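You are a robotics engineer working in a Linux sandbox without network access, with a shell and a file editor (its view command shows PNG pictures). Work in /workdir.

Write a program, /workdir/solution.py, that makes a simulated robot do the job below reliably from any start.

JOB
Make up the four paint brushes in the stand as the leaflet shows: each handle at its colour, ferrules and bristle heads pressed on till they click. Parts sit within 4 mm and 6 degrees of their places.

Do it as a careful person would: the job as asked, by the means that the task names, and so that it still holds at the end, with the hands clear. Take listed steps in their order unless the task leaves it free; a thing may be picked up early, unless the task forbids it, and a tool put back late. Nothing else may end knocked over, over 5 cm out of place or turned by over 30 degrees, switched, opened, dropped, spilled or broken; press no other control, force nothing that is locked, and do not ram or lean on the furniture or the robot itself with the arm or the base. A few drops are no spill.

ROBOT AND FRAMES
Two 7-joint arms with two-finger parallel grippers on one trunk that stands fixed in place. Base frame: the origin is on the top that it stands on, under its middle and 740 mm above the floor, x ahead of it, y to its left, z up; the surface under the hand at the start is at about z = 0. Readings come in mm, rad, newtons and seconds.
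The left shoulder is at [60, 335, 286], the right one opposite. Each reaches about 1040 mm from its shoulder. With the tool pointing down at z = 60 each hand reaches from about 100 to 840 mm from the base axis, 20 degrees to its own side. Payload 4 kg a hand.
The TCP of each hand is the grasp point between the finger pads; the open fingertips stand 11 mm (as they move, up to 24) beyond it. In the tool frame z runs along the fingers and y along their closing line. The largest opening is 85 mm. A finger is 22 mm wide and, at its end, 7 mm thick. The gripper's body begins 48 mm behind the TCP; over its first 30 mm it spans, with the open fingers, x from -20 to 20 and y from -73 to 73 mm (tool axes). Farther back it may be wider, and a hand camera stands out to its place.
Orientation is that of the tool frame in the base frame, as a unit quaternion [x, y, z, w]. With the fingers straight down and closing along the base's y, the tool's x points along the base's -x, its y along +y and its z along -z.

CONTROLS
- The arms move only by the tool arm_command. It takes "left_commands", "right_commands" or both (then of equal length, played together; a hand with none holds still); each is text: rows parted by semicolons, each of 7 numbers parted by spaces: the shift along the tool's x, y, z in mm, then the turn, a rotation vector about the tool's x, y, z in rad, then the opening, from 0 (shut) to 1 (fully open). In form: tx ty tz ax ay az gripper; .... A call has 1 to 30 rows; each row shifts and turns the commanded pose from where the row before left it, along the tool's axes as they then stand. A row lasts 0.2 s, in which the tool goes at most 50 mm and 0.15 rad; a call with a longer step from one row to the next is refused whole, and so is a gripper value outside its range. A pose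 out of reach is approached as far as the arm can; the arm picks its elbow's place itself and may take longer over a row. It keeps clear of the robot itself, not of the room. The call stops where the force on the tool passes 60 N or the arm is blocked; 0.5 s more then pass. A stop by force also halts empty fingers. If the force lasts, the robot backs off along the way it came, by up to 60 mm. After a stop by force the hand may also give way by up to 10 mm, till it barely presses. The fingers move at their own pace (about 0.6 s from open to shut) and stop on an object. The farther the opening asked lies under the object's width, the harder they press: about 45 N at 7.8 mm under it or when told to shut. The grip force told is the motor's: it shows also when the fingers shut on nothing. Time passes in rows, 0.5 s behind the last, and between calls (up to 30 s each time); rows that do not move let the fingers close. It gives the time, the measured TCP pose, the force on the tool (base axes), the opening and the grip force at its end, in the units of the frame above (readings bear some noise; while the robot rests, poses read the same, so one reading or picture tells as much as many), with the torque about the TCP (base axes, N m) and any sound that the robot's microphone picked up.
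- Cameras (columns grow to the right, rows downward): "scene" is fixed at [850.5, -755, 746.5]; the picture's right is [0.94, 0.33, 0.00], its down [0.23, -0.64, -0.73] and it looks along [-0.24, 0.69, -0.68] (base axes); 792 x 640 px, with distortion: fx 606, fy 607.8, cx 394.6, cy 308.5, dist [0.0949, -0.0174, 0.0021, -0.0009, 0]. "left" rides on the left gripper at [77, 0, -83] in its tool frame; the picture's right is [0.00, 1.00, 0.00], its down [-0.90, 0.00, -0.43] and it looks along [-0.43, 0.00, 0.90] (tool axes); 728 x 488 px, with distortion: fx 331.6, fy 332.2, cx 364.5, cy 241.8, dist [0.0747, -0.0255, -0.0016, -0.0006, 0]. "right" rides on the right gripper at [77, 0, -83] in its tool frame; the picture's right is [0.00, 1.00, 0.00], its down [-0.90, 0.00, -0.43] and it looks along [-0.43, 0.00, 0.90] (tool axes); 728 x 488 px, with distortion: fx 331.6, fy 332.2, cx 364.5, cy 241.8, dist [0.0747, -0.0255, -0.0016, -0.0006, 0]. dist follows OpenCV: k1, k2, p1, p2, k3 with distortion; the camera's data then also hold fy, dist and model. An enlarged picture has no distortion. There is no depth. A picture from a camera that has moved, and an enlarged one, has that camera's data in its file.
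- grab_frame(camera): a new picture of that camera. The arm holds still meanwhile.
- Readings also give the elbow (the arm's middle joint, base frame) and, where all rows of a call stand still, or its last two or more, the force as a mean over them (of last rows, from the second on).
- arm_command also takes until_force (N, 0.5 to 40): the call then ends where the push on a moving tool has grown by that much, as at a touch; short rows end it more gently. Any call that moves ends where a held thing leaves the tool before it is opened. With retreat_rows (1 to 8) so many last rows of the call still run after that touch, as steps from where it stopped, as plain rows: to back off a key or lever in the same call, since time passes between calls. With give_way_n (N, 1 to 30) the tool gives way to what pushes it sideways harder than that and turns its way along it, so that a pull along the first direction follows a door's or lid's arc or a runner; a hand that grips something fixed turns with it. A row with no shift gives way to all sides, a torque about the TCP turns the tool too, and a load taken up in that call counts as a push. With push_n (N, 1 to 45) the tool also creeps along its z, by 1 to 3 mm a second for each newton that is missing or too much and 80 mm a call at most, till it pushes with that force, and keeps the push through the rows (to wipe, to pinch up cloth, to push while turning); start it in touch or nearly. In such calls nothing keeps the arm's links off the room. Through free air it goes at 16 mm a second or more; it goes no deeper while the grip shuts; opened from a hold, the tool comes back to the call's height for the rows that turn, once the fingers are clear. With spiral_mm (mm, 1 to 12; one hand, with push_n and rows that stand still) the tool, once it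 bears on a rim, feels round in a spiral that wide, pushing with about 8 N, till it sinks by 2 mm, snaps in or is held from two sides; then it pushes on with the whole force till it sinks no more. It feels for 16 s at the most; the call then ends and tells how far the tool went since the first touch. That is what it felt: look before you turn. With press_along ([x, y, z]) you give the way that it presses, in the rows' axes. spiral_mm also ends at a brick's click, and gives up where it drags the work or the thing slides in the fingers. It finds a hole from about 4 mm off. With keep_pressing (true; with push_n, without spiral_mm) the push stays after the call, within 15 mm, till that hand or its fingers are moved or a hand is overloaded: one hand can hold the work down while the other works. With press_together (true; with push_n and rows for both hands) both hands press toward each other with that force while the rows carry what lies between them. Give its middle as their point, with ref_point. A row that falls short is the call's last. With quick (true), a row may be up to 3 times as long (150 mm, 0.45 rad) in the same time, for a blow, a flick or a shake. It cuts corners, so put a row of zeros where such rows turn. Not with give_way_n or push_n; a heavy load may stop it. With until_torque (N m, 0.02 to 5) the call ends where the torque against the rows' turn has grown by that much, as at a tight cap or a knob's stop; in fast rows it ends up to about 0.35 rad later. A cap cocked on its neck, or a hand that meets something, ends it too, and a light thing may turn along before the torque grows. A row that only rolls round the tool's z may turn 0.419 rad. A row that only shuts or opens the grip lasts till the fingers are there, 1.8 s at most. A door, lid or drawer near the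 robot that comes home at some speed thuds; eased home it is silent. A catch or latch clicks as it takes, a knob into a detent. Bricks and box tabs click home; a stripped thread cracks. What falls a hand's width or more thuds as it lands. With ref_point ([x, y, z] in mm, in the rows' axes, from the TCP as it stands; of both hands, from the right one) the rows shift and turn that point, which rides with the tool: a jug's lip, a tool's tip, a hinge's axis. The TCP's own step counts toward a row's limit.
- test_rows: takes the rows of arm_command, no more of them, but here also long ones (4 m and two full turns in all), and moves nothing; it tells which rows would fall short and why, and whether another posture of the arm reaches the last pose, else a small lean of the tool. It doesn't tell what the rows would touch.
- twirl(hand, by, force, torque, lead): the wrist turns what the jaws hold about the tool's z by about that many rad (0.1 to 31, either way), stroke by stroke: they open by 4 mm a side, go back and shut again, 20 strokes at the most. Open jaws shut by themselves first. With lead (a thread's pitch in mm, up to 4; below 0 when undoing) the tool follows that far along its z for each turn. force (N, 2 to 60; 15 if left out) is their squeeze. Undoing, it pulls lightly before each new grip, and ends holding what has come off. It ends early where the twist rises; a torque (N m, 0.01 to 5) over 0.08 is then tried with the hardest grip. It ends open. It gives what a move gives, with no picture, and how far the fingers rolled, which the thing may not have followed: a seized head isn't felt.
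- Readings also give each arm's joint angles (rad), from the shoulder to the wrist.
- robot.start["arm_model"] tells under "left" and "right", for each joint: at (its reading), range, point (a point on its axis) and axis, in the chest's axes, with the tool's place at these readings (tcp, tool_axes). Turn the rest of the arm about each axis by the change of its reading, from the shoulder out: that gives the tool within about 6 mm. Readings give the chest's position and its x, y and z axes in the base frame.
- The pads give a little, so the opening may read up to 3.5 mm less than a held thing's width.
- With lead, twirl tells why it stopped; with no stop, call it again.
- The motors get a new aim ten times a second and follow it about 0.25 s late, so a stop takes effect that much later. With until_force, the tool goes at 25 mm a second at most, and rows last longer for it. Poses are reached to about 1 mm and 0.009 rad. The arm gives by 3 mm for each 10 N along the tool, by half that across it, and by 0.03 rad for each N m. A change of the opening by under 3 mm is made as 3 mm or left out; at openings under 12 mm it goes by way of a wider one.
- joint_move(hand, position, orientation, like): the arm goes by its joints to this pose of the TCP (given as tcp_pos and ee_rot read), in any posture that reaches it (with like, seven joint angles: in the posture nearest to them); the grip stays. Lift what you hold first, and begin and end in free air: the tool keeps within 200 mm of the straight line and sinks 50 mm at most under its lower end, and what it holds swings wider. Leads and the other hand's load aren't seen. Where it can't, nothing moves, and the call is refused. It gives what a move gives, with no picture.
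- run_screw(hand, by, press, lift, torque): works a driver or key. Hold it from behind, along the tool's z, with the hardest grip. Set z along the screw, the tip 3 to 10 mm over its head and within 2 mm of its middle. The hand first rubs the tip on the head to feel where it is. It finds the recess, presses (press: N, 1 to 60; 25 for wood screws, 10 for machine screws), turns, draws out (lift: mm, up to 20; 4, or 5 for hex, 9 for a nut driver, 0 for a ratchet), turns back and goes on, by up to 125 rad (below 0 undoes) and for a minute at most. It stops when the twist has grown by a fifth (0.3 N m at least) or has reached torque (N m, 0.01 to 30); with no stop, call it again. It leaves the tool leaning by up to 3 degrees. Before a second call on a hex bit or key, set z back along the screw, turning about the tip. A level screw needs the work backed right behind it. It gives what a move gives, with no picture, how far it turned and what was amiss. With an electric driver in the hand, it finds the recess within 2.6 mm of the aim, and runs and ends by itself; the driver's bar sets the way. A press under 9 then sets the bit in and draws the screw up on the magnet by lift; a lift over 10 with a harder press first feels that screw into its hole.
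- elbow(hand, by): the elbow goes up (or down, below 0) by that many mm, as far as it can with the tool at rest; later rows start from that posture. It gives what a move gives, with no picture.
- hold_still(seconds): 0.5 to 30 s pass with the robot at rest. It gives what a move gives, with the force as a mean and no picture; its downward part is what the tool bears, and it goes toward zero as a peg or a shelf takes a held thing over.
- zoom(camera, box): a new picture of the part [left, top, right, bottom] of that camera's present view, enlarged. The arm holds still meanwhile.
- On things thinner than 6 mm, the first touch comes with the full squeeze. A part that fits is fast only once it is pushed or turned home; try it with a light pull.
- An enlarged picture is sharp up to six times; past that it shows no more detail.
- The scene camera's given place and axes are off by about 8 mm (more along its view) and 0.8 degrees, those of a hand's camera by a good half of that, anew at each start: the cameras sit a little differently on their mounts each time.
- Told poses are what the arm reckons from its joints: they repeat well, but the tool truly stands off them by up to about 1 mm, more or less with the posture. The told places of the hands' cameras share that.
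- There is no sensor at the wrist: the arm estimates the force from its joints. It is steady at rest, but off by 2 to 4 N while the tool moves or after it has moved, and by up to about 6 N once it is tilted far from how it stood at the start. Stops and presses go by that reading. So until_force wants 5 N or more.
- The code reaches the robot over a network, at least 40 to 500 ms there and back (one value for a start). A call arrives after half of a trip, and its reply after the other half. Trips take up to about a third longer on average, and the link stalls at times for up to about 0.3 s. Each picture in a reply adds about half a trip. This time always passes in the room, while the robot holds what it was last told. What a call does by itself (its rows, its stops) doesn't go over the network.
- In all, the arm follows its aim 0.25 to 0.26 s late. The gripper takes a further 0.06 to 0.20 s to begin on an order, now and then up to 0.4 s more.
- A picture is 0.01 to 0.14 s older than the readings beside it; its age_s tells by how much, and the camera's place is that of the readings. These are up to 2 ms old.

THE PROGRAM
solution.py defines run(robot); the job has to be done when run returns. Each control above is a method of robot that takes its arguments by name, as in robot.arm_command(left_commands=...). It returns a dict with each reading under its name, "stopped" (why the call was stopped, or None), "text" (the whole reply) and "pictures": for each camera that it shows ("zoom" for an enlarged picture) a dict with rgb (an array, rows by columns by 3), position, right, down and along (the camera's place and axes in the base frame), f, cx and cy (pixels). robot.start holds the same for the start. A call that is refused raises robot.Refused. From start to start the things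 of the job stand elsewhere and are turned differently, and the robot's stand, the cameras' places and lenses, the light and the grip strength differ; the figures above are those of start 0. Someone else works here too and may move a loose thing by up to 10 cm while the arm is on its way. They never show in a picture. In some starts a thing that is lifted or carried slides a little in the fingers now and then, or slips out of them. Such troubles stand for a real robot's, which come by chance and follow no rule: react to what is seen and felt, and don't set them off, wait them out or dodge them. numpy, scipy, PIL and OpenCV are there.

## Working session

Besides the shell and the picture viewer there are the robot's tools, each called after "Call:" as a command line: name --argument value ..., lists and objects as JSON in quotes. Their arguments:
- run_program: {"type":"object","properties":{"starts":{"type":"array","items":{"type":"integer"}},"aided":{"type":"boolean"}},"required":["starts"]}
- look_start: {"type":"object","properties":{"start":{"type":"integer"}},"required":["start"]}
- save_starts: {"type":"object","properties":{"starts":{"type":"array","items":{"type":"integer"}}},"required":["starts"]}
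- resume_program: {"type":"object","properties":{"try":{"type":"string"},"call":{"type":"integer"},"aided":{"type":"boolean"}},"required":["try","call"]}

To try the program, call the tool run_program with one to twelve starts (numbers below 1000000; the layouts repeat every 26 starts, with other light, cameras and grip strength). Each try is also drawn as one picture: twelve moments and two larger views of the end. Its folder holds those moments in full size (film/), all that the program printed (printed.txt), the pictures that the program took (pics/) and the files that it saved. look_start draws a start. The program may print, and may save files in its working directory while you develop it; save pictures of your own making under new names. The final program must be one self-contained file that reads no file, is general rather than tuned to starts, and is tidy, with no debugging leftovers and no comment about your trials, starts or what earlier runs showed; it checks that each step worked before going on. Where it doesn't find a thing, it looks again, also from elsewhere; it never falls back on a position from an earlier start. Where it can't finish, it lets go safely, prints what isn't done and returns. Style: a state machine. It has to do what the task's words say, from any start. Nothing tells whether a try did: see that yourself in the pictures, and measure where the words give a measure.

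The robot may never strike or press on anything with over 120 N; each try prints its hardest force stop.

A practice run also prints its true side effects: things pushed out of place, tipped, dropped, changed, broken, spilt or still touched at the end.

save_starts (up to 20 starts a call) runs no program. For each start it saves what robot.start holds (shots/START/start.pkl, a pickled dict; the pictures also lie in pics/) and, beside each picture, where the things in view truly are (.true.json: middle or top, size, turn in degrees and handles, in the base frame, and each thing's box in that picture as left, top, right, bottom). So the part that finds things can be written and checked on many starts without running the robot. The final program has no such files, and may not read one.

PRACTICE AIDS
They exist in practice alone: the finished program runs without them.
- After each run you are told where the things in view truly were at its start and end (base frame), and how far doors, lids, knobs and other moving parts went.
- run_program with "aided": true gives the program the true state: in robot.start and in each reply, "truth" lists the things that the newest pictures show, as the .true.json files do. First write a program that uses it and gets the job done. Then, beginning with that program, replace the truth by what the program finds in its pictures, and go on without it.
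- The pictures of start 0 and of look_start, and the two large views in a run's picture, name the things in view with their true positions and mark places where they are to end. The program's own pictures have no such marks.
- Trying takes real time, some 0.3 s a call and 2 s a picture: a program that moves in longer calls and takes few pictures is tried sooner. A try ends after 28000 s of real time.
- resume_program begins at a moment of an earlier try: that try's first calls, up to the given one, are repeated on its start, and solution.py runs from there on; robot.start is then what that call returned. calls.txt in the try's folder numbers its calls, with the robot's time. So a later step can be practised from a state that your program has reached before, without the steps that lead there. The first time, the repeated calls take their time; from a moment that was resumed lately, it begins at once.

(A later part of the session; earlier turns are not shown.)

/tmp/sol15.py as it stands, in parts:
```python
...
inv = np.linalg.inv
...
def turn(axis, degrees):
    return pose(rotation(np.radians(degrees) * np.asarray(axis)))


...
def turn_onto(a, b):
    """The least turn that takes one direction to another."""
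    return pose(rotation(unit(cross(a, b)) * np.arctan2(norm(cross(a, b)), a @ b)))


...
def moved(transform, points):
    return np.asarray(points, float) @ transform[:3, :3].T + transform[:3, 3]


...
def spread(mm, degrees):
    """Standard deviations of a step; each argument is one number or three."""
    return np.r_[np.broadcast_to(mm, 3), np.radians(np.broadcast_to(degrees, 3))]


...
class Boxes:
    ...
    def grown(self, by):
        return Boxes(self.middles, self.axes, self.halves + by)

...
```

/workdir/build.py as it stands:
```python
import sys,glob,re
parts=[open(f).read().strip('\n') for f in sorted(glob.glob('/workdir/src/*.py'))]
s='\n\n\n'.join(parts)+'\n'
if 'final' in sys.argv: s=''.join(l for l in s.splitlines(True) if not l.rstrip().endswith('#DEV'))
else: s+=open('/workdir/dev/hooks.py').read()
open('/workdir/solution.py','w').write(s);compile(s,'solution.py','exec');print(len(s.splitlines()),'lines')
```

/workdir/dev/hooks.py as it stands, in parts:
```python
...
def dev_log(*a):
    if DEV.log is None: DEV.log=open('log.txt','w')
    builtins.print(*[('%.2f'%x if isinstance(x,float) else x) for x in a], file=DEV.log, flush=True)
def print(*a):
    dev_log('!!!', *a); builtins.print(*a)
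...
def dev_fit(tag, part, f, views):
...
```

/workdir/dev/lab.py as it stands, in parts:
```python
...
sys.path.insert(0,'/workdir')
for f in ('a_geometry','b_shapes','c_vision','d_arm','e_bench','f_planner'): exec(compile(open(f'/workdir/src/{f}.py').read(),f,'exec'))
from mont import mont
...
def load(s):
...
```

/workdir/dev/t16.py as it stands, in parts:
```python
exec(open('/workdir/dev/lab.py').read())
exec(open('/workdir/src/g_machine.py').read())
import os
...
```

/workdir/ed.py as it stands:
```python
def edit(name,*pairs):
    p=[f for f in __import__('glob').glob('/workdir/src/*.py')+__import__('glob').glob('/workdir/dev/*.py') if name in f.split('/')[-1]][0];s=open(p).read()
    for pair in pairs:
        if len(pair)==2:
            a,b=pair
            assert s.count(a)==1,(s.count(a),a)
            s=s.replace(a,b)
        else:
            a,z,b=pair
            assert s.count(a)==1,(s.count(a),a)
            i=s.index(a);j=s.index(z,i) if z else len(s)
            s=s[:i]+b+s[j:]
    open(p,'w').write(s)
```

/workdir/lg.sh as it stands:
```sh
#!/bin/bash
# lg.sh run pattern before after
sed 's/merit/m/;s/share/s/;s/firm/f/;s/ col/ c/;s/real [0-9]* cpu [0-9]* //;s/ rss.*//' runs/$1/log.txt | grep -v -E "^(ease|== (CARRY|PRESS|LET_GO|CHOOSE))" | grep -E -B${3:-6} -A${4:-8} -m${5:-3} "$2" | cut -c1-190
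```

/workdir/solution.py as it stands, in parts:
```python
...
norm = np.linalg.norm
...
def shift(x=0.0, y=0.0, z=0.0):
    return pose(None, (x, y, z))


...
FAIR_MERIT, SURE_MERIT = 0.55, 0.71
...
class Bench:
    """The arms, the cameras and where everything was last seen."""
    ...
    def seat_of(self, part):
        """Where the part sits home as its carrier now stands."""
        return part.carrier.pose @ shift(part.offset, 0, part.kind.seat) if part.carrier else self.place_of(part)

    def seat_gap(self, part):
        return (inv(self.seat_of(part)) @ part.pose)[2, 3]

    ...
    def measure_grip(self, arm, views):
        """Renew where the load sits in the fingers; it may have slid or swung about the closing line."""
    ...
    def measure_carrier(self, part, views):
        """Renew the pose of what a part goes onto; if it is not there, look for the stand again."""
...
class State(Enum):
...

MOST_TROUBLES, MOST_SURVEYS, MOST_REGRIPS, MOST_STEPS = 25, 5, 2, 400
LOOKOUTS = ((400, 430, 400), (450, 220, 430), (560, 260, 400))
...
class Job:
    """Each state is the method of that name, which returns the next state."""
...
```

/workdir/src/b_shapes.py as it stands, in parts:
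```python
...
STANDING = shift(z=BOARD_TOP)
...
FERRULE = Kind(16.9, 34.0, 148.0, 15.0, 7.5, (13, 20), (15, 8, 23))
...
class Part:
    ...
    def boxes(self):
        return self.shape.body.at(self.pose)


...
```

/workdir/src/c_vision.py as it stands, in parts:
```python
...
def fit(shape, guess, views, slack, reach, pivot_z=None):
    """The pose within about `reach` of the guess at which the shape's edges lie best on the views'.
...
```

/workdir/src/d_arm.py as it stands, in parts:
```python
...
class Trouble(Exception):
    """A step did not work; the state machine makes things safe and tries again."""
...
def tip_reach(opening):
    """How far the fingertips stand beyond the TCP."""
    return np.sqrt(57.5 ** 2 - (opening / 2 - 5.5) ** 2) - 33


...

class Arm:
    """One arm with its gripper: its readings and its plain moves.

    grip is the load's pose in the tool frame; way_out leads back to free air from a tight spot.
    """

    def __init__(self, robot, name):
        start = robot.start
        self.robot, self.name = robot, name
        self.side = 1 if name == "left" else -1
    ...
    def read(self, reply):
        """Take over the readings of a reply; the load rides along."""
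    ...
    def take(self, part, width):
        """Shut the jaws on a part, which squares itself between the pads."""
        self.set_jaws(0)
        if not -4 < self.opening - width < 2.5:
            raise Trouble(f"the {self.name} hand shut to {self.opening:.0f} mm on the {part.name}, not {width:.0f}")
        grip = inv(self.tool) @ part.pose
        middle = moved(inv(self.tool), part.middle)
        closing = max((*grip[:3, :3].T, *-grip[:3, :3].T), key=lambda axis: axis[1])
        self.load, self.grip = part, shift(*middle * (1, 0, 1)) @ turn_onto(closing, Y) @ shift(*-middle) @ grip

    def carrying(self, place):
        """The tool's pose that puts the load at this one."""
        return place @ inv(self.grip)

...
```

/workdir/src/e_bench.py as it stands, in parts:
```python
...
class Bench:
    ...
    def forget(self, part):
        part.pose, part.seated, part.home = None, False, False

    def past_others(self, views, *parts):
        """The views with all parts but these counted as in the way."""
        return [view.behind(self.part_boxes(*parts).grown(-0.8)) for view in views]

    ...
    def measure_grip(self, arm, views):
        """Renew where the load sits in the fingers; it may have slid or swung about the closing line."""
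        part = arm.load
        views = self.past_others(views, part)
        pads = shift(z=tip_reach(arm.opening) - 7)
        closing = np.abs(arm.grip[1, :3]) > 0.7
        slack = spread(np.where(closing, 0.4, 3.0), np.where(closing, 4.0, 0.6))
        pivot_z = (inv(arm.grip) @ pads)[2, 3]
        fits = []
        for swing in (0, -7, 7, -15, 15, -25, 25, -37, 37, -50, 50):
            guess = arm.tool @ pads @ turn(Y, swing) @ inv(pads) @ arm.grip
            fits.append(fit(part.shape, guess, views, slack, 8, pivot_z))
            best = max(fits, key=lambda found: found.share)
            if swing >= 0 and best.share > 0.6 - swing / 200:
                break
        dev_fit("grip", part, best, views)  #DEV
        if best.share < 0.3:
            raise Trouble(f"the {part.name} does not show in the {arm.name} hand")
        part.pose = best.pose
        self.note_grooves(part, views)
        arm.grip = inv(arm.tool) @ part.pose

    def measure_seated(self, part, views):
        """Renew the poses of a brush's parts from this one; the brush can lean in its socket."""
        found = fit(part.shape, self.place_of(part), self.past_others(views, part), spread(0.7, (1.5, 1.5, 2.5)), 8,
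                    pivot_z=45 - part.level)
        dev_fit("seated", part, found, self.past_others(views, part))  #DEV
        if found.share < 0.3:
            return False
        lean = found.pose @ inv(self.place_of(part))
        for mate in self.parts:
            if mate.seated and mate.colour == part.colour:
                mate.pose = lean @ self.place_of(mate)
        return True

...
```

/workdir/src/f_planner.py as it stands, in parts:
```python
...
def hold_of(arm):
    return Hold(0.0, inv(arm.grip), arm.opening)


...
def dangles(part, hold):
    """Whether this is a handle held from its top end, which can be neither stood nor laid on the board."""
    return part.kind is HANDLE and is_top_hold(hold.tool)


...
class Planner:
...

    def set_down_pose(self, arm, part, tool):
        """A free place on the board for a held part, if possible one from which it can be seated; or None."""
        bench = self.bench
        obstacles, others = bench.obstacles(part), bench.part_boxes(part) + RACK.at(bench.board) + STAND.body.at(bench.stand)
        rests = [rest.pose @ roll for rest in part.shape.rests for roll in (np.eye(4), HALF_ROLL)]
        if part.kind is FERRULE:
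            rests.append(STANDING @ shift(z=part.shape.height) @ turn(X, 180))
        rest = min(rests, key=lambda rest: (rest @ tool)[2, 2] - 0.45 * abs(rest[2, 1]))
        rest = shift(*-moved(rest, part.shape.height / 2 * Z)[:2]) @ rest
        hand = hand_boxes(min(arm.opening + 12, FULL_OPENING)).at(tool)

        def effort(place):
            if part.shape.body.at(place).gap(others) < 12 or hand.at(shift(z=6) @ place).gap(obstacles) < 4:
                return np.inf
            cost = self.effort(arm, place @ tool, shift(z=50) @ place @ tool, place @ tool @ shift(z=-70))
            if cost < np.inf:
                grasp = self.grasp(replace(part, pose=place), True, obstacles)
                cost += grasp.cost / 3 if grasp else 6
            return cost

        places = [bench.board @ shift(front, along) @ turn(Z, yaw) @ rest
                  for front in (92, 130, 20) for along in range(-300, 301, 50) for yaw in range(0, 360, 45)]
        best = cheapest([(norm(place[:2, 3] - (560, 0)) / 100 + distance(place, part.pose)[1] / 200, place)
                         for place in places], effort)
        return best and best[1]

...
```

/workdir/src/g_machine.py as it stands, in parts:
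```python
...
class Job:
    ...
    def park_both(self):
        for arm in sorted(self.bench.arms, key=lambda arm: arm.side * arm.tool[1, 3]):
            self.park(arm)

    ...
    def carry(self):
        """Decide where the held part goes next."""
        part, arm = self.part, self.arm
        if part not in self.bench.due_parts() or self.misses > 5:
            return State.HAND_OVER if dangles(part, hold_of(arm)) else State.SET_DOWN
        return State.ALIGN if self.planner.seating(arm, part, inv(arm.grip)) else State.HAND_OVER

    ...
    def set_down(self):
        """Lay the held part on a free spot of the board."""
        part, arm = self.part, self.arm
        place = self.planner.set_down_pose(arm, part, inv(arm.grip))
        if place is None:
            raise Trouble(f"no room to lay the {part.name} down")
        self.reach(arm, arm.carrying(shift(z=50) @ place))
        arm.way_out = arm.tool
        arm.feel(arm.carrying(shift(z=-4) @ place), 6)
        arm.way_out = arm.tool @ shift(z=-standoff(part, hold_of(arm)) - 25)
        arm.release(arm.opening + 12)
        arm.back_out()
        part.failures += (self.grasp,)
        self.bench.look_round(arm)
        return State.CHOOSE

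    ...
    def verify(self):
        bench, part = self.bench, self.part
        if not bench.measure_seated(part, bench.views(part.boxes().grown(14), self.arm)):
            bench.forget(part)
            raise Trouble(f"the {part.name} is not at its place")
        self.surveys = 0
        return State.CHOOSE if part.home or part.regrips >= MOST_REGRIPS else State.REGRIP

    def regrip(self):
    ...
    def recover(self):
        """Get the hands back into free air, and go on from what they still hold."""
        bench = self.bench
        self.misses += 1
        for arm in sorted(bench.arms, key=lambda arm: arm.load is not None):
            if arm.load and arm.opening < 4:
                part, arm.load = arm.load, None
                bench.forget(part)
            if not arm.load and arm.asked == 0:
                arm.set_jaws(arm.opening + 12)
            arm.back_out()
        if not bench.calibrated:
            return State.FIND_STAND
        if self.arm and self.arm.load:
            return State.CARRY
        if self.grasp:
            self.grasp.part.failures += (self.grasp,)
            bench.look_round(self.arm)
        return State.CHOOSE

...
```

```bash
cd /workdir && ls runs | tail -16 | tr '\n' ' '; grep -h "scene" runs/023_*/log.txt | cut -c1-140; python - <<'EOF'
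import pickle,numpy as np,cv2
np.set_printoptions(precision=2,suppress=True,linewidth=200)
R=sum((pickle.load(open(f'/tmp/r{k}.pkl','rb')) for k in (0,1)),[]);R=[x for x in R if x[0]>=1000]
def top(name,key): print(name,[(x[0],x[1],round(float(key(x)),2)) for x in sorted([x for x in R if x[4] is not None and np.isfinite(key(x))],key=lambda x:-key(x))[:4]])
top('dark',lambda x:-x[2][0]);top('bright',lambda x:x[2][0]);top('cast',lambda x:np.hypot(*x[2][1:]));top('hand',lambda x:np.linalg.norm(x[4][3:6])*(x[1]!='scene'));top('scene',lambda x:np.linalg.norm(x[4][3:6]));top('lowshare',lambda x:-x[4][0])
def noise(x):
    g=cv2.imread(f'/workdir/shots/{x[0]}/pics/000_{x[1]}.png').astype(np.float32);return np.median(np.abs(cv2.Laplacian(g,-1)))
N={x[:2]:noise(x) for x in R};top('noise',lambda x:N[x[:2]]);print(np.median(list(N.values())))
EOF
cat >> dev/hooks.py <<'EOF'
FAULTS2=0
if FAULTS2:
    _insert=Job.insert;_press=Job.press;_seen={};_skipped=set();_r=np.random.default_rng(os.getpid())
    def insert(self):
        k=_seen[self.part.name]=_seen.get(self.part.name,0)+1;n=list(_seen).index(self.part.name)
        if n in (1,5,10) and k<=3:
            e=_r.choice((-1,1))*(7 if n==1 else 3.5);dev_log('!!! test offset',e);self.arm.grip=self.arm.grip@shift(0,e,0)
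        return _insert(self)
    def press(self):
        n=list(_seen).index(self.part.name)
        if n in (6,9,12) and n not in _skipped: _skipped.add(n);dev_log('!!! test nopress',self.arm.clicked);return State.LET_GO
        return _press(self)
    Job.insert=insert;Job.press=press
EOF
python build.py && sed -i 's/^FAULTS2=0/FAULTS2=1/' solution.py
```

```text
017_start7 017_start9 018_start30 018_start31 018_start32 018_start33 018_start34 018_start35 018_start36 018_start37 018_start38 018_start39 023_start0 023_start2 023_start30 023_start34    fit 1 scene brush stand merit 0.89 share 0.86 firm 0.83 col 0.99 seen 3999 at [ 0.4 -0.6 40.5] err [-0.  -0.7  0.4] tilt 0.1/0 
   fit 1 scene brush stand merit 0.90 share 0.88 firm 0.82 col 0.99 seen 5001 at [ 0.   0.  39.9] err [-0.3  0.1 -0.1] tilt 0.1/0 
   fit 1 scene brush stand merit 0.90 share 0.87 firm 0.84 col 0.99 seen 4979 at [ 0.   0.2 40.3] err [-0.   0.2  0.3] tilt 0.1/0 
   fit 1 scene brush stand merit 0.90 share 0.87 firm 0.84 col 0.99 seen 4435 at [-0.1  0.1 39.8] err [-0.3 -0.6 -0.1] tilt 0.1/0 
dark [(1028, 'scene', 0.5), (1008, 'scene', 0.34), (1034, 'scene', 0.32), (1022, 'left', 0.31)]
bright [(1040, 'left', 0.16), (1045, 'left', 0.15), (1045, 'scene', 0.15), (1069, 'scene', 0.15)]
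cast [(1057, 'scene', 0.14), (1037, 'scene', 0.12), (1065, 'scene', 0.12), (1008, 'scene', 0.11)]
hand [(1039, 'left', 14.75), (1074, 'left', 14.58), (1056, 'left', 13.7), (1048, 'right', 13.69)]
scene [(1035, 'scene', 24.44), (1061, 'scene', 24.39), (1073, 'scene', 24.21), (1006, 'scene', 24.18)]
lowshare [(1019, 'right', -0.77), (1043, 'left', -0.77), (1042, 'right', -0.78), (1009, 'left', -0.78)]
noise [(1037, 'scene', 7.0), (1000, 'scene', 6.0), (1002, 'scene', 6.0), (1006, 'left', 6.0)]
4.0
2284 lines
```

Call:
run_program --starts '[1028,1037,1039,1019]' --aided true

```text
start 1028: the program ran to its end; ended at 1623 s after 906 calls; force stops 0; side effects: none; picture: runs/024_start1028/film.png
truly, at the start (base frame, mm): blue brush handle middle [217.0, -181.0, 17.0], turned 45.0 degrees; orange brush handle middle [291.0, -107.0, 17.0], turned 45.0 degrees; yellow brush handle middle [652.0, 253.0, 17.0], turned 45.0 degrees; red brush handle middle [715.0, 317.0, 17.0], turned 45.0 degrees; double tin ferrule middle [317.0, -343.0, 18.0], turned -43.0 degrees; twin bristle head middle [585.0, 8.0, 44.0], turned 53.0 degrees; twin bristle head middle [658.0, -11.0, 15.0], turned -41.0 degrees; wide tin ferrule middle [407.0, -221.0, 18.0], turned 12.0 degrees; wide bristle head middle [713.0, 101.0, 44.0], turned 45.0 degrees; medium tin ferrule middle [449.0, -103.0, 18.0], turned -142.0 degrees; medium bristle head middle [774.0, 162.0, 44.0], turned 45.0 degrees; narrow tin ferrule middle [561.0, -50.0, 18.0], turned 84.0 degrees; narrow bristle head middle [822.0, 209.0, 44.0], turned 45.0 degrees; brush leaflet middle [340.0, 287.0, 133.0], turned 42.0 degrees; brush stand middle [472.0, 72.0, 40.0], turned 45.0 degrees; brush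 job board middle [508.0, 37.0, 9.0], turned 45.0 degrees
truly, at the end (base frame, mm): blue brush handle middle [385.0, -16.0, 102.0], turned -136.0 degrees; orange brush handle middle [454.0, 55.0, 102.0], turned -135.0 degrees; yellow brush handle middle [515.0, 115.0, 102.0], turned -135.0 degrees; red brush handle middle [563.0, 163.0, 102.0], turned -135.0 degrees; double tin ferrule middle [385.0, -16.0, 185.0], turned 44.0 degrees; twin bristle head middle [398.0, -2.0, 218.0], turned 44.0 degrees; twin bristle head middle [371.0, -29.0, 218.0], turned 45.0 degrees; wide tin ferrule middle [454.0, 55.0, 185.0], turned 45.0 degrees; wide bristle head middle [455.0, 55.0, 219.0], turned 45.0 degrees; medium tin ferrule middle [515.0, 115.0, 185.0], turned -135.0 degrees; medium bristle head middle [515.0, 115.0, 218.0], turned 45.0 degrees; narrow tin ferrule middle [563.0, 163.0, 185.0], turned 45.0 degrees; narrow bristle head middle [563.0, 163.0, 218.0], turned 45.0 degrees; brush leaflet middle [340.0, 287.0, 133.0], turned 42.0 degrees; brush stand middle [473.0, 72.0, 40.0], turned 45.0 degrees
INSERT: the yellow handle came down on the rim
INSERT: the yellow handle came down on the rim
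INSERT: the yellow handle came down on the rim
INSERT: the wide ferrule came down on the rim
INSERT: the wide ferrule came down on the rim
VERIFY: the wide ferrule is not at its place
INSERT: the medium head came down on the rim
INSERT: the medium head came down on the rim
REGRIP: the left hand shut to 0 mm on the medium head, not 12
All four brushes are made up.

start 1037: the program ran to its end; ended at 657 s after 376 calls; force stops 0; side effects: br handle medium is still touched; picture: runs/024_start1037/film.png
truly, at the start (base frame, mm): blue brush handle middle [482.0, -375.0, 17.0], turned 90.0 degrees; orange brush handle middle [482.0, -270.0, 17.0], turned 90.0 degrees; yellow brush handle middle [482.0, 240.0, 17.0], turned 90.0 degrees; red brush handle middle [482.0, 330.0, 17.0], turned 90.0 degrees; double tin ferrule middle [682.0, -366.0, 18.0], turned -142.0 degrees; twin bristle head middle [693.0, 34.0, 15.0], turned -81.0 degrees; twin bristle head middle [676.0, 94.0, 15.0], turned -6.0 degrees; wide tin ferrule middle [619.0, -272.0, 18.0], turned 155.0 degrees; wide bristle head middle [633.0, 176.0, 44.0], turned 90.0 degrees; medium tin ferrule middle [672.0, -189.0, 18.0], turned -134.0 degrees; medium bristle head middle [633.0, 262.0, 44.0], turned 90.0 degrees; narrow tin ferrule middle [623.0, -39.0, 18.0], turned 176.0 degrees; narrow bristle head middle [633.0, 329.0, 44.0], turned 90.0 degrees; brush leaflet middle [218.0, -9.0, 133.0], turned 89.0 degrees; brush stand middle [483.0, -15.0, 40.0], turned 90.0 degrees; brush job board middle [533.0, -15.0, 9.0], turned 90.0 degrees
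truly, at the end (base frame, mm): blue brush handle middle [482.0, -375.0, 17.0], turned 90.0 degrees; orange brush handle middle [483.0, -40.0, 102.0], turned -90.0 degrees; yellow brush handle middle [546.0, 5.0, 111.0], turned -171.0 degrees; red brush handle middle [482.0, 330.0, 17.0], turned 90.0 degrees; double tin ferrule middle [682.0, -366.0, 18.0], turned -143.0 degrees; twin bristle head middle [693.0, 34.0, 15.0], turned -81.0 degrees; twin bristle head middle [676.0, 94.0, 15.0], turned -6.0 degrees; wide tin ferrule middle [619.0, -272.0, 18.0], turned 155.0 degrees; wide bristle head middle [633.0, 176.0, 44.0], turned 90.0 degrees; medium tin ferrule middle [672.0, -189.0, 18.0], turned -135.0 degrees; medium bristle head middle [633.0, 262.0, 44.0], turned 90.0 degrees; narrow tin ferrule middle [623.0, -39.0, 18.0], turned 176.0 degrees; narrow bristle head middle [633.0, 330.0, 44.0], turned 90.0 degrees; brush job board middle [533.0, -15.0, 9.0], turned 90.0 degrees; brush stand middle [483.0, -15.0, 40.0], turned 90.0 degrees; brush leaflet middle [218.0, -9.0, 133.0], turned 89.0 degrees
AND_OVER: the yellow handle does not show in the right hand
HAND_OVER: the yellow handle does not show in the right hand
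HAND_OVER: the yellow handle does not show in the right hand
HAND_OVER: the yellow handle does not show in the right hand
HAND_OVER: the yellow handle does not show in the right hand
HAND_OVER: the yellow handle does not show in the right hand
HAND_OVER: the yellow handle does not show in the right hand
HAND_OVER: the yellow handle does not show in the right hand
HAND_OVER: the yellow handle does not show in the right hand
HAND_OVER: the yellow handle does not show in the right hand
HAND_OVER: the yellow handle does not show in the right hand
HAND_OVER: the yellow handle does not show in the right hand
HAND_OVER: the yellow handle does not show in the right hand
HAND_OVER: the yellow handle does not show in the right hand
HAND_OVER: the yellow handle does not show in the right hand
HAND_OVER: the yellow handle does not show in the right hand
HAND_OVER: the yellow handle does not show in the right hand
HAND_OVER: the yellow handle does not show in the right hand
HAND_OVER: the yellow handle does not show in the right hand
HAND_OVER: the yellow handle does not show in the right hand
HAND_OVER: the yellow handle does not show in the right hand
HAND_OVER: the yellow handle does not show in the right hand
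HAND_OVER: the yellow handle does not show in the right hand
HAND_OVER: the yellow handle does not show in the right hand
HAND_OVER: the yellow handle does not show in the right hand
HAND_OVER: the yellow handle does not show in the right hand
HAND_OVER: the yellow handle does not show in the right hand
HAND_OVER: the yellow handle does not show in the right hand
HAND_OVER: the yellow handle does not show in the right hand
HAND_OVER: the yellow handle does not show in the right hand
HAND_OVER: the yellow handle does not show in the right hand
HAND_OVER: the yellow handle does not show in the right hand
HAND_OVER: the yellow handle does not show in the right hand
HAND_OVER: the yellow handle does not show in the right hand
HAND_OVER: the yellow handle does not show in the right hand
HAND_OVER: the yellow handle does not show in the right hand
HAND_OVER: the yellow handle does not show in the right hand
HAND_OVER: the yellow handle does not show in the right hand
Not home: blue handle, yellow handle, red handle, double ferrule, wide ferrule, medium ferrule, narrow ferrule, first twin head, second twin head, wide head, medium head, narrow head

start 1039: the program ran to its end; ended at 1237 s after 721 calls; force stops 0; side effects: none; picture: runs/024_start1039/film.png
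truly, at the start (base frame, mm): blue brush handle middle [676.0, -278.0, 17.0], turned 135.0 degrees; orange brush handle middle [602.0, -204.0, 17.0], turned 135.0 degrees; yellow brush handle middle [241.0, 157.0, 17.0], turned 135.0 degrees; red brush handle middle [178.0, 220.0, 17.0], turned 135.0 degrees; double tin ferrule middle [867.0, -202.0, 16.0], turned -33.0 degrees; twin bristle head middle [509.0, 165.0, 15.0], turned -140.0 degrees; twin bristle head middle [425.0, 137.0, 15.0], turned 44.0 degrees; wide tin ferrule middle [717.0, -66.0, 18.0], turned -37.0 degrees; wide bristle head middle [394.0, 218.0, 44.0], turned 135.0 degrees; medium tin ferrule middle [639.0, -26.0, 26.0], turned 135.0 degrees; medium bristle head middle [333.0, 279.0, 44.0], turned 135.0 degrees; narrow tin ferrule middle [585.0, -56.0, 18.0], turned 163.0 degrees; narrow bristle head middle [285.0, 327.0, 44.0], turned 135.0 degrees; brush leaflet middle [251.0, -215.0, 133.0], turned 136.0 degrees; brush stand middle [423.0, -23.0, 40.0], turned 135.0 degrees; brush job board middle [458.0, 13.0, 9.0], turned 135.0 degrees
truly, at the end (base frame, mm): blue brush handle middle [512.0, -111.0, 102.0], turned -45.0 degrees; orange brush handle middle [440.0, -40.0, 102.0], turned -45.0 degrees; yellow brush handle middle [381.0, 20.0, 102.0], turned -45.0 degrees; red brush handle middle [333.0, 68.0, 102.0], turned -46.0 degrees; double tin ferrule middle [512.0, -112.0, 185.0], turned 135.0 degrees; twin bristle head middle [499.0, -99.0, 218.0], turned -45.0 degrees; twin bristle head middle [527.0, -126.0, 217.0], turned 135.0 degrees; wide tin ferrule middle [440.0, -40.0, 185.0], turned 135.0 degrees; wide bristle head middle [441.0, -41.0, 218.0], turned 135.0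 degrees; medium tin ferrule middle [381.0, 20.0, 185.0], turned 135.0 degrees; medium bristle head middle [381.0, 20.0, 218.0], turned 135.0 degrees; narrow tin ferrule middle [333.0, 68.0, 185.0], turned 135.0 degrees; narrow bristle head middle [333.0, 68.0, 218.0], turned 135.0 degrees; brush leaflet middle [251.0, -215.0, 133.0], turned 136.0 degrees; brush stand middle [423.0, -23.0, 40.0], turned 135.0 degrees
INSERT: the orange handle came down on the rim
INSERT: the orange handle came down on the rim
PICK: the right hand shut to 0 mm on the red handle, not 27
PICK: the red handle slipped out of the right hand
INSERT: the narrow ferrule came down on the rim
INSERT: the narrow head came down on the rim
INSERT: the narrow head came down on the rim
INSERT: the narrow head came down on the rim
All four brushes are made up.

start 1019: the program ran to its end; ended at 1274 s after 779 calls; force stops 0; side effects: none; picture: runs/024_start1019/film.png
truly, at the start (base frame, mm): blue brush handle middle [482.0, -375.0, 17.0], turned 90.0 degrees; orange brush handle middle [482.0, -270.0, 17.0], turned 90.0 degrees; yellow brush handle middle [481.0, 240.0, 17.0], turned 90.0 degrees; red brush handle middle [481.0, 330.0, 17.0], turned 90.0 degrees; double tin ferrule middle [640.0, -419.0, 18.0], turned 119.0 degrees; twin bristle head middle [689.0, 49.0, 15.0], turned 138.0 degrees; twin bristle head middle [584.0, 161.0, 15.0], turned -7.0 degrees; wide tin ferrule middle [639.0, -238.0, 18.0], turned 15.0 degrees; wide bristle head middle [633.0, 176.0, 44.0], turned 90.0 degrees; medium tin ferrule middle [694.0, -138.0, 18.0], turned 132.0 degrees; medium bristle head middle [633.0, 262.0, 44.0], turned 90.0 degrees; narrow tin ferrule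 middle [654.0, -44.0, 18.0], turned 107.0 degrees; narrow bristle head middle [633.0, 330.0, 44.0], turned 90.0 degrees; brush stand middle [483.0, -15.0, 40.0], turned 90.0 degrees; brush job board middle [533.0, -15.0, 9.0], turned 90.0 degrees; brush leaflet middle [218.0, 24.0, 133.0], turned 94.0 degrees
truly, at the end (base frame, mm): blue brush handle middle [482.0, -141.0, 102.0], turned -89.0 degrees; orange brush handle middle [479.0, -42.0, 102.0], turned -89.0 degrees; yellow brush handle middle [477.0, 44.0, 102.0], turned -88.0 degrees; red brush handle middle [475.0, 112.0, 102.0], turned -88.0 degrees; double tin ferrule middle [482.0, -141.0, 185.0], turned 91.0 degrees; twin bristle head middle [482.0, -161.0, 218.0], turned 91.0 degrees; twin bristle head middle [481.0, -122.0, 218.0], turned 91.0 degrees; wide tin ferrule middle [479.0, -42.0, 185.0], turned 92.0 degrees; wide bristle head middle [542.0, -42.0, 19.0], turned -86.0 degrees; medium tin ferrule middle [477.0, 44.0, 185.0], turned 92.0 degrees; medium bristle head middle [477.0, 44.0, 218.0], turned -89.0 degrees; narrow tin ferrule middle [475.0, 112.0, 185.0], turned 91.0 degrees; narrow bristle head middle [475.0, 111.0, 218.0], turned 91.0 degrees; brush leaflet middle [218.0, 24.0, 133.0], turned 94.0 degrees
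INSERT: the yellow handle came down on the rim
INSERT: the yellow handle came down on the rim
PRESS: the yellow handle stuck in its socket
INSERT: the double ferrule came down on the rim
INSERT: the double ferrule came down on the rim
INSERT: the wide head came down on the rim
REGRIP: the left hand shut to 0 mm on the wide head, not 12
REGRIP: the right hand shut to 0 mm on the wide head, not 12
Not home: wide head
```

```bash
cd /workdir && ./lg.sh 024_start1037 "test offset" 2 12 3 | grep -v "stand brush" | cut -c1-170 | tail -32; ./lg.sh 024_start1037 "does not show" 3 1 2 | cut -c1-170|tail -8
```

```text
== INSERT yellow handle right clock 237 call 123
!!! test offset -7
insert 50.15 [-0.8  0.7  0.9]
   fit 24 grip yellow handle m 0.40 s 0.42 f 0.27 c 0.52 seen 797 at [ -0.3  62.8 157. ] err [7. 4. 5.] tilt 0.2/1 
!!! INSERT: the yellow handle came down on the rim
== RECOVER yellow handle right clock 244 call 131
== ALIGN yellow handle right clock 247 call 132
   fit 26 grip yellow handle m 0.40 s 0.41 f 0.27 c 0.52 seen 809 at [  0.1  60.4 167. ] err [7.4 4.6 7.1] tilt 0.5/1 
== INSERT yellow handle right clock 251 call 139
!!! test offset -7
insert 57.16 [-1.2  0.4  0.9]
   fit 28 grip yellow handle m 0.35 s 0.43 f 0.27 c 0.34 seen 867 at [ -0.5  64.4 163.3] err [14.8  9.7 11.3] tilt 0.3/1 
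!!! INSERT: the yellow handle came down on the rim
== RECOVER yellow handle right clock 259 call 147
== ALIGN yellow handle right clock 261 call 148
   fit 30 grip yellow handle m 0.36 s 0.44 f 0.27 c 0.38 seen 862 at [  0.9  60.  167.4] err [14.2 10.3 13.4] tilt 0.5/1 
== INSERT yellow handle right clock 265 call 154
!!! test offset -7
!!! INSERT: the right hand did not get to its place
== RECOVER yellow handle right clock 271 call 158
== ALIGN yellow handle right clock 272 call 159
   fit 32 grip yellow handle m 0.34 s 0.43 f 0.26 c 0.32 seen 758 at [ -0.6  63.8 168.3] err [19.7 13.  16.3] tilt 0.5/0 
== INSERT yellow handle right clock 277 call 165
!!! INSERT: the right hand did not get to its place
== RECOVER yellow handle right clock 283 call 169
== ALIGN yellow handle right clock 284 call 170
   fit 34 grip yellow handle m 0.32 s 0.42 f 0.24 c 0.29 seen 765 at [ -0.   62.6 169.2] err [18.3 12.8 15.2] tilt 2.1/3 
== ALIGN yellow handle right clock 288 call 176
   > r heard: thud
   fit 38 grip yellow handle m 0.25 s 0.22 f 0.17 c 0.37 seen 503 at [ 62.8   0.  103.6] err [ -0.  -19.9  -7.4] tilt 53.9/45 
!!! HAND_OVER: the yellow handle does not show in the right hand
== RECOVER yellow handle right clock 309 call 192
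== HAND_OVER yellow handle right clock 309 call 192
   fit 39 grip yellow handle m 0.27 s 0.23 f 0.21 c 0.38 seen 488 at [ 69.2   3.  101.2] err [  6.4 -16.9  -9.9] tilt 49.8/45 
!!! HAND_OVER: the yellow handle does not show in the right hand
== RECOVER yellow handle right clock 317 call 196
```

```bash
cd /workdir && for r in 1028 1039 1019; do echo; echo $r; grep -B2 -A0 "^spiral" runs/024_start$r/log.txt | grep -v '^--' | cut -c1-200; done; ./lg.sh 024_start1019 "REGRIP: the left" 22 12 1 | cut -c1-170
```

```text
1028
insert 51.16 [-1.1 -0.4  0.1]
   > r the right tool went since the first touch: [0.2, 0.7, -0.7]
spiral 50.72 [-1.4 -5.   8. ]
insert 28.10 [ 1.2 -1.1 -3.7]
   > r the right tool went since the first touch: [4.5, -1.3, -22.8] stopped in row 7 (right hand): it sank and bears again, or is held from two sides; the commanded pose is now the measured one
spiral 3.33 [ 1.1 -0.5  2.2]
insert 10.97 [0.9 0.1 1.9]
   > r the right tool went since the first touch: [0.4, 0.2, 0.0]
spiral 10.81 [-2.5 -0.2  7.4]
insert 16.00 [-0.4  0.6  2.1]
   > l the left tool went since the first touch: [0.4, 0.1, -0.1]
spiral 15.74 [-0.5  1.6  8.4]

1039
insert 50.30 [-2.   0.9  3.1]
   > l the left tool went since the first touch: [-5.0, -4.7, -50.4] stopped in row 7 (left hand): it sank and bears again, or is held from two sides; the commanded pose is now the measured one
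spiral -0.07 [-0.5  1.6  0.9]
insert 24.21 [ 0.2 -0.8  1.7]
   > l the left tool went since the first touch: [1.6, -0.2, 0.0]
spiral 24.11 [-1.4 -0.5  7.9]

1019
insert 17.78 [2.1 0.5 2. ]
   > r the right tool went since the first touch: [1.7, 6.6, -6.1]
spiral 11.49 [-3.2  0.2  5.6]
insert 12.88 [ 1.8 -2.  -0.5]
   > l the left tool went since the first touch: [0.2, 0.6, -0.1]
spiral 12.76 [ 2.1 -0.7  6.1]
== RECOVER wide head left clock 980 call 582
== ALIGN wide head left clock 982 call 583
   fit 97 grip wide head m 0.59 s 0.52 f 0.41 c 0.83 seen 474 at [-28.7 -21.9 250.7] err [-3.8  3.3 -1.1] tilt 0.5/1 
   fit 98 seated wide ferrule m 0.59 s 0.68 f 0.56 c 0.54 seen 349 at [ -3.5 -26.4 184.4] err [ 0.5 -0.3 -0.4] tilt 0.6/0 g5.9
== INSERT wide head left clock 987 call 590
!!! test offset 3.50
insert 19.26 [ 3.1 -1.5 -2.5]
   fit 99 grip wide head m 0.58 s 0.51 f 0.35 c 0.89 seen 383 at [ -2.6 -23.6 231. ] err [-6.7  5.4 -5.8] tilt 0.3/0 
   fit 100 seated wide ferrule m 0.21 s 0.40 f 0.19 c 0.05 seen 233 at [ -3.5 -25.6 185.2] err [0.4 0.5 0.4] tilt 0.5/0 g5.9
press 16 [ 3.3 -0.2 15.8] False [ 1.6 -0.6 -0.2] [ 0.7 -0.1 -0.2]
press 26 [ 1.8 -0.3 25.1] False [-0.3  0.2 -0.2] [ 0.1  0.2 -0.2]
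press 36 [ 3.8 -0.4 35.7] False [-0.1 -0.7 -0.5] [0.  0.3 0.2]
press 45 [ 5.9 -1.3 44.5] False [-0.2 -1.  -0.5] [-0.2  0.3 -0.2]
press 45 [ 5.  -2.6 44.6] False [ 0.1 -1.  -0.6] [0.  0.3 0.2]
harder [ 4.7 -2.4 47.4] False
harder [ 4.7 -2.2 50.2] False
harder [ 5.  -2.7 52.7] False
let go [ 4.7 -2.   6.3] [485.7 -49.6 251.3]
   > l heard: thud
== VERIFY wide head left clock 1014 call 610
   fit 101 seated wide head m 0.33 s 0.48 f 0.35 c 0.16 seen 422 at [ -2.4 -28.5 217.2] err [-61.4  -1.7 198.5] tilt 1.3/101 
== REGRIP wide head left clock 1014 call 612
!!! REGRIP: the left hand shut to 0 mm on the wide head, not 12
== RECOVER wide head left clock 1023 call 618
== APPROACH first twin head left clock 1026 call 622
   fit 102 track first twin head m 0.79 s 0.82 f 0.67 c 0.90 seen 449 at [205.4  63.1  15.3] err [-0.3 -1.6  0.7] tilt 90.0/90 
== PICK first twin head left clock 1043 call 627
== HAND_OVER first twin head left clock 1050 call 631
   elbow 26.96 [-15.  -47.1  20.8] [0.6 0.2]
   elbow 41.22 [-15.9 -78.8  35. ] [0.6 0. ]
   fit 103 grip first twin head m 0.70 s 0.73 f 0.60 c 0.76 seen 317 at [129.9   1.  104.5] err [-1.   0.6  0.8] tilt 49.9/50 
== ALIGN first twin head right clock 1079 call 646
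   fit 104 grip first twin head m 0.66 s 0.73 f 0.63 c 0.63 seen 280 at [ -25.4 -144.5  249.9] err [0.  0.6 0.1] tilt 0.3/0 
   fit 105 seated double ferrule m 0.64 s 0.58 f 0.52 c 0.82 seen 353 at [  -0.4 -125.7  185.5] err [0.2 0.4 0.7] tilt 0.7/0 g9.7
== INSERT first twin head right clock 1093 call 653
```

```bash
cd /workdir && cat > dev/t25.py <<'EOF'
import re,glob,sys,numpy as np,collections
np.set_printoptions(precision=2,suppress=True,linewidth=200)
D=collections.defaultdict(list);odd=[]
for pat in sys.argv[1:]:
  for f in glob.glob(f'/workdir/runs/{pat}/log.txt'):
    st=''
    for l in open(f):
        if l.startswith('=='): st=l.split()[1]
        m=re.match(r'\s+fit (\d+) (\w+) .* (\w+) merit (\S+) share (\S+) firm (\S+) col (\S+) seen (\d+) at \[.*\] err \[(.*)\]',l)
        if m:
            e=np.linalg.norm(np.array(m[9].split(),float));D[st,m[2],m[3]].append([*map(float,m.groups()[3:8]),e])
            if e>3.5 and m[2] in('grip','seated'): odd.append((f.split('/')[-2],st,l.strip()[:150]))
for k,v in sorted(D.items()):
    v=np.array(v)
    if k[1] in('grip','seated'): print(k,len(v),'merit',np.percentile(v[:,0],(0,5,50)),'share',np.percentile(v[:,1],(0,5,50)),'firm',np.percentile(v[:,2],(0,5,50)),'err',np.percentile(v[:,5],(50,95,100)))
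for o in odd[:25]: print(*o)
EOF
python dev/t25.py '015_*' '017_*' '023_*' | cut -c1-185
```

```text
('ALIGN', 'grip', 'ferrule') 68 merit [0.48 0.53 0.65] share [0.6  0.61 0.65] firm [0.41 0.42 0.59] err [1.06 2.87 3.31]
('ALIGN', 'grip', 'handle') 95 merit [0.49 0.56 0.65] share [0.56 0.58 0.66] firm [0.39 0.47 0.56] err [1.17 2.16 2.87]
('ALIGN', 'grip', 'head') 80 merit [0.61 0.65 0.72] share [0.72 0.76 0.8 ] firm [0.55 0.6  0.64] err [0.94 2.57 4.14]
('ALIGN', 'seated', 'ferrule') 80 merit [0.58 0.59 0.72] share [0.64 0.67 0.71] firm [0.5  0.58 0.62] err [0.7  1.67 1.99]
('ALIGN', 'seated', 'handle') 68 merit [0.47 0.52 0.6 ] share [0.48 0.49 0.58] firm [0.41 0.44 0.52] err [0.95 1.82 2.  ]
('FINAL_CHECK', 'seated', 'head') 79 merit [0.58 0.61 0.69] share [0.68 0.71 0.77] firm [0.52 0.6  0.66] err [1.02 2.09 2.31]
('HAND_OVER', 'grip', 'ferrule') 67 merit [0.44 0.49 0.63] share [0.51 0.55 0.67] firm [0.33 0.41 0.53] err [0.94 2.53 3.85]
('HAND_OVER', 'grip', 'handle') 101 merit [0.46 0.47 0.57] share [0.6  0.64 0.69] firm [0.35 0.44 0.54] err [1.45 2.62 3.08]
('HAND_OVER', 'grip', 'head') 36 merit [0.63 0.65 0.72] share [0.71 0.71 0.79] firm [0.5  0.54 0.65] err [0.84 1.45 2.34]
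('INSERT', 'grip', 'ferrule') 1 merit [0.65 0.65 0.65] share [0.71 0.71 0.71] firm [0.64 0.64 0.64] err [0.64 0.64 0.64]
('INSERT', 'grip', 'head') 1 merit [0.75 0.75 0.75] share [0.79 0.79 0.79] firm [0.64 0.64 0.64] err [1.83 1.83 1.83]
('INSERT', 'seated', 'ferrule') 1 merit [0.61 0.61 0.61] share [0.69 0.69 0.69] firm [0.61 0.61 0.61] err [0.65 0.65 0.65]
('INSERT', 'seated', 'handle') 1 merit [0.56 0.56 0.56] share [0.62 0.62 0.62] firm [0.51 0.51 0.51] err [0.76 0.76 0.76]
('VERIFY', 'seated', 'ferrule') 66 merit [0.63 0.64 0.74] share [0.66 0.68 0.73] firm [0.59 0.61 0.62] err [0.82 1.65 1.77]
('VERIFY', 'seated', 'handle') 83 merit [0.49 0.51 0.61] share [0.54 0.56 0.6 ] firm [0.41 0.45 0.52] err [1.14 2.03 2.75]
('VERIFY', 'seated', 'head') 79 merit [0.58 0.61 0.67] share [0.71 0.72 0.78] firm [0.54 0.6  0.64] err [1.19 2.33 3.24]
015_start2 ALIGN fit 59 grip second twin head merit 0.66 share 0.72 firm 0.55 col 0.71 seen 258 at [ -24.3 -104.5  247.8] err [-1.4  1.7 -3.5] tilt 0.5/1
017_start2 HAND_OVER fit 59 grip medium ferrule merit 0.65 share 0.69 firm 0.33 col 0.93 seen 253 at [  87.6 -242.2   65.5] err [-1.8 -3.1  1.4] tilt 51.6/50 g3.7
```

```bash
cd /workdir && cat > /tmp/e1.py <<'EOF'
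from ed import edit
edit('d_arm',
("""class Arm:
""",'''def squared(shape, grip):
    """A part's pose in the tool frame once the pads have centred it and turned it square to them."""
    middle = moved(grip, shape.height / 2 * Z)
    closing = max((*grip[:3, :3].T, *-grip[:3, :3].T), key=lambda axis: axis[1])
    return shift(*middle * (1, 0, 1)) @ turn_onto(closing, Y) @ shift(*-middle) @ grip


class Arm:
'''),
('''        """Shut the jaws on a part, which squares itself between the pads."""\n''',''),
("        grip = inv(self.tool) @ part.pose\n","    def carrying","        self.load, self.grip = part, squared(part.shape, inv(self.tool) @ part.pose)\n\n"))
edit('e_bench',
("        part = arm.load\n        views","        dev_fit(\"grip\"",
'''        part = arm.load
        views, grip = self.past_others(views, part), squared(part.shape, arm.grip)
        pads = shift(z=tip_reach(arm.opening) - 7)
        closing = np.abs(grip[1, :3]) > 0.7
        slack = spread(np.where(closing, 0.4, 3.0), np.where(closing, 4.0, 0.6))
        pivot_z = (inv(grip) @ pads)[2, 3]
        changes = [(abs(angle), pads @ turn(Y, angle) @ inv(pads)) for angle in (0, -7, 7, -15, 15, -25, 25, -37, 37, -50, 50)]
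        changes += [(15, shift(x, 0, z)) for x, z in ((9, 0), (-9, 0), (0, 9), (0, -9))]
        fits = []
        for size in sorted({size for size, _ in changes}):
            fits += [fit(part.shape, arm.tool @ change @ grip, views, slack, 8, pivot_z)
                     for its_size, change in changes if its_size == size]
            best = max(fits, key=lambda found: found.share)
            if best.share > 0.6 - size / 200:
                break
'''),
("""        if found.share < 0.3:
            return False""","""        if found.merit < 0.4:
            return False"""))
edit('f_planner',
("""        if part.kind is FERRULE:
            rests.append(""","""        if dangles(part, hold):
            rests = [shift(z=3) @ STANDING @ turn(X, 50)]
        elif part.kind is FERRULE:
            rests.append("""),
("    def set_down_pose(self, arm, part, tool):","    def set_down_pose(self, arm, part, hold):"),
('''from which it can be seated; or None."""
        bench = self.bench
''','''from which it can be seated; or None."""
        bench, tool = self.bench, hold.tool
'''),
("which can be neither stood nor laid on the board.","which cannot be laid flat on the board."))
edit('g_machine',
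("set_down_pose(arm, part, inv(arm.grip))","set_down_pose(arm, part, hold_of(arm))"),
("return State.HAND_OVER if dangles(part, hold_of(arm)) else","return State.HAND_OVER if dangles(part, hold_of(arm)) and self.misses < 9 else"),
("""        if not bench.measure_seated(part, bench.views(part.boxes().grown(14), self.arm)):
            bench.forget(part)
            raise Trouble(f"the {part.name} is not at its place")
""","""        if not bench.measure_seated(part, bench.views(part.boxes().grown(14), self.arm)):
            self.park_both()
            if not bench.measure_seated(part, bench.views(part.boxes().grown(14), count=3)):
                bench.forget(part)
                raise Trouble(f"the {part.name} is not at its place")
"""),
("""        for arm in sorted(bench.arms, key=lambda arm: arm.load is not None):
            if arm.load and arm.opening < 4:
                part, arm.load = arm.load, None
                bench.forget(part)
""","""        readings = self.robot.hold_still(seconds=0.5)
        for arm in sorted(bench.arms, key=lambda arm: arm.load is not None):
            arm.read(readings)
            if arm is self.arm and arm.opening < 4:
                arm.load = None
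                bench.forget(self.part)
"""))
EOF
PYTHONPATH=. python /tmp/e1.py; ./lg.sh 024_start1028 "VERIFY: the wide" 22 14 1 | cut -c1-150; ./lg.sh 024_start1039 "shut to 0" 3 14 1 | cut -c1-150
```

```text
== INSERT wide ferrule right clock 700 call 370
!!! test offset -3.50
insert 10.97 [0.9 0.1 1.9]
   > r the right tool went since the first touch: [0.4, 0.2, 0.0]
spiral 10.81 [-2.5 -0.2  7.4]
   fit 66 grip wide ferrule m 0.31 s 0.40 f 0.28 c 0.27 seen 246 at [ -0.9 -27.1 194.2] err [ 8.1 -5.6 -6.4] tilt 0.3/1 g11.0
   fit 67 seated orange handle m 0.54 s 0.62 f 0.51 c 0.48 seen 517 at [  0.2 -25.1 102.5] err [ 0.7 -0.9  0.9] tilt 0.1/0 
press 16 [-1.7 -0.9 16. ] False [0.6 0.  0.6] [ 0.2 -0.1  1. ]
press 26 [-2.4 -1.9 25.6] False [ 0.7  1.3 -0.4] [-0.6  0.6 -0.4]
press 36 [-0.1 -0.3 36.8] False [ 1.3  1.2 -0.6] [ 0.3  1.  -0.7]
press 45 [ 0.5  1.  45. ] False [ 1.1  2.4 -1.5] [-0.3  0.6 -0.4]
press 45 [ 0.9  1.3 45. ] False [ 0.1 -0.2 -2.1] [0.2 0.1 0.1]
harder [ 1.2  0.7 46. ] False
harder [ 1.1  2.3 46. ] False
harder [ 0.5  1.5 44.1] False
harder [ 0.6  1.6 45.6] False
harder [ 0.7  1.1 44.3] False
harder [ 0.1  2.2 46.2] False
let go [-2.6 -2.3  5.8] [452.2  63.4 212.6]
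   > r heard: thud
== VERIFY wide ferrule right clock 750 call 394
   fit 68 seated wide ferrule m 0.24 s 0.29 f 0.17 c 0.26 seen 242 at [ -0.9 -27.2 184.8] err [106.4  -3.5 166.1] tilt 0.9/90 g11.2
!!! VERIFY: the wide ferrule is not at its place
== RECOVER wide ferrule right clock 750 call 396
   fit 69 found wide ferrule m 0.64 s 0.59 f 0.36 c 0.97 seen 243 at [-107.4  -24.    17.5] err [-0.1 -0.4 -1.2] tilt 90.0/90 g0.1
== APPROACH double ferrule right clock 750 call 398
   fit 70 track double ferrule m 0.67 s 0.69 f 0.62 c 0.71 seen 373 at [ 184.3 -403.1   17.8] err [ 0.4 -0.2 -0.6] tilt 89.8/90 g1.4
== PICK double ferrule right clock 772 call 402
== HAND_OVER double ferrule right clock 784 call 409
   fit 71 grip double ferrule m 0.72 s 0.73 f 0.65 c 0.77 seen 250 at [ 131.  -240.2  104.1] err [ 0.3 -0.5 -0.4] tilt 34.0/34 g3.3
== ALIGN double ferrule left clock 806 call 420
   fit 72 grip double ferrule m 0.65 s 0.67 f 0.58 c 0.69 seen 236 at [ -23.9 -124.9  214.2] err [ 0.4 -0.2 -0.4] tilt 0.1/0 g4.2
   fit 73 seated blue handle m 0.59 s 0.49 f 0.40 c 0.88 seen 519 at [   0.3 -124.5  101.6] err [ 0.7  0.1 -1. ] tilt 0.1/0 
== INSERT double ferrule left clock 817 call 426
insert 1.44 [-0.5  0.3  2.1]
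!!! test nopress False
let go [-1.2  0.7  2. ] [383.7 -16.5 213.2]
   elbow 13.94 [-21.8   5.1   9. ] [0.6 0. ]
   fit 38 track red handle m 0.68 s 0.71 f 0.50 c 0.83 seen 623 at [ -1.  344.4  17.2] err [-1.2  0.   0.8] tilt 89.7/90 
== PICK red handle right clock 411 call 214
!!! PICK: the right hand shut to 0 mm on the red handle, not 27
== RECOVER red handle right clock 417 call 217
   fit 39 track red handle m 0.07 s 0.06 f 0.06 c 0.08 seen 559 at [  1.6 345.8  17.1] err [-14.8  89.7   0.6] tilt 89.5/90 
   fit 40 found red handle m 0.75 s 0.74 f 0.58 c 0.93 seen 555 at [ 16.7 255.   17.4] err [ 0.3 -1.   0.9] tilt 89.7/90 
== APPROACH red handle right clock 421 call 221
   elbow 17.29 [-33.    8.8  11.9] [0.5 0. ]
   elbow 18.87 [-41.9  13.3  13.9] [0.1 0.2]
   elbow 13.87 [-37.3  12.   12. ] [0.2 0.2]
   fit 41 track red handle m 0.74 s 0.77 f 0.66 c 0.79 seen 597 at [ 15.9 255.7  17.5] err [-0.5 -0.3  1. ] tilt 89.7/90 
== PICK red handle right clock 436 call 230
   > r stopped in row 4 (right hand): the held thing left the tool; the commanded pose is now the measured one
!!! PICK: the red handle slipped out of the right hand
== RECOVER red handle right clock 445 call 235
   fit 42 found red handle m 0.76 s 0.81 f 0.68 c 0.81 seen 536 at [ 17.3 256.   17.3] err [-0.5  0.   0.8] tilt 89.7/90 
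== APPROACH red handle left clock 446 call 238
```

```bash
cd /workdir && cat > /tmp/e1.py <<'EOF'
from ed import edit
edit('e_bench',
('''"""Renew where the load sits in the fingers; it may have slid or swung about the closing line."""''',
 '''"""Renew where the load sits in the fingers, where it may have slid or swung; returns whether it showed well."""'''),
("        arm.grip = inv(arm.tool) @ part.pose\n","        arm.grip = inv(arm.tool) @ part.pose\n        return best.merit > POOR_MERIT\n"),
("found.merit < 0.4:","found.merit < POOR_MERIT:"))
edit('c_vision',("FAIR_MERIT, SURE_MERIT = 0.55, 0.71","POOR_MERIT, FAIR_MERIT, SURE_MERIT = 0.41, 0.55, 0.71"))
edit('g_machine',
("""            bench.measure_grip(arm, views)
            bench.measure_carrier(part, views)
            if bench.seat_gap(part) > depth - 3.5:""","""            shown = bench.measure_grip(arm, views)
            bench.measure_carrier(part, views)
            if not shown or bench.seat_gap(part) > depth - 3.5:"""))
edit('hooks',
("self.arm.grip=self.arm.grip@shift(0,e,0)\n","b=self.bench;n0=[0]\n            def seat_of(p): n0[0]+=1;return Bench.seat_of(b,p)@shift(0,e*(n0[0]==1),0)\n            b.seat_of=seat_of\n"),
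("e=_r.choice((-1,1))*(7 if n==1 else 3.5)","e=_r.choice((-1,1))*(7 if n==1 else 3.2)"))
EOF
PYTHONPATH=. python /tmp/e1.py; python build.py && sed -i 's/^FAULTS2=0/FAULTS2=1/;s/^DROPS=0/DROPS=0.12/;s/MOST_STEPS = 25,/MOST_STEPS = 45,/' solution.py
```

```text
2298 lines
```

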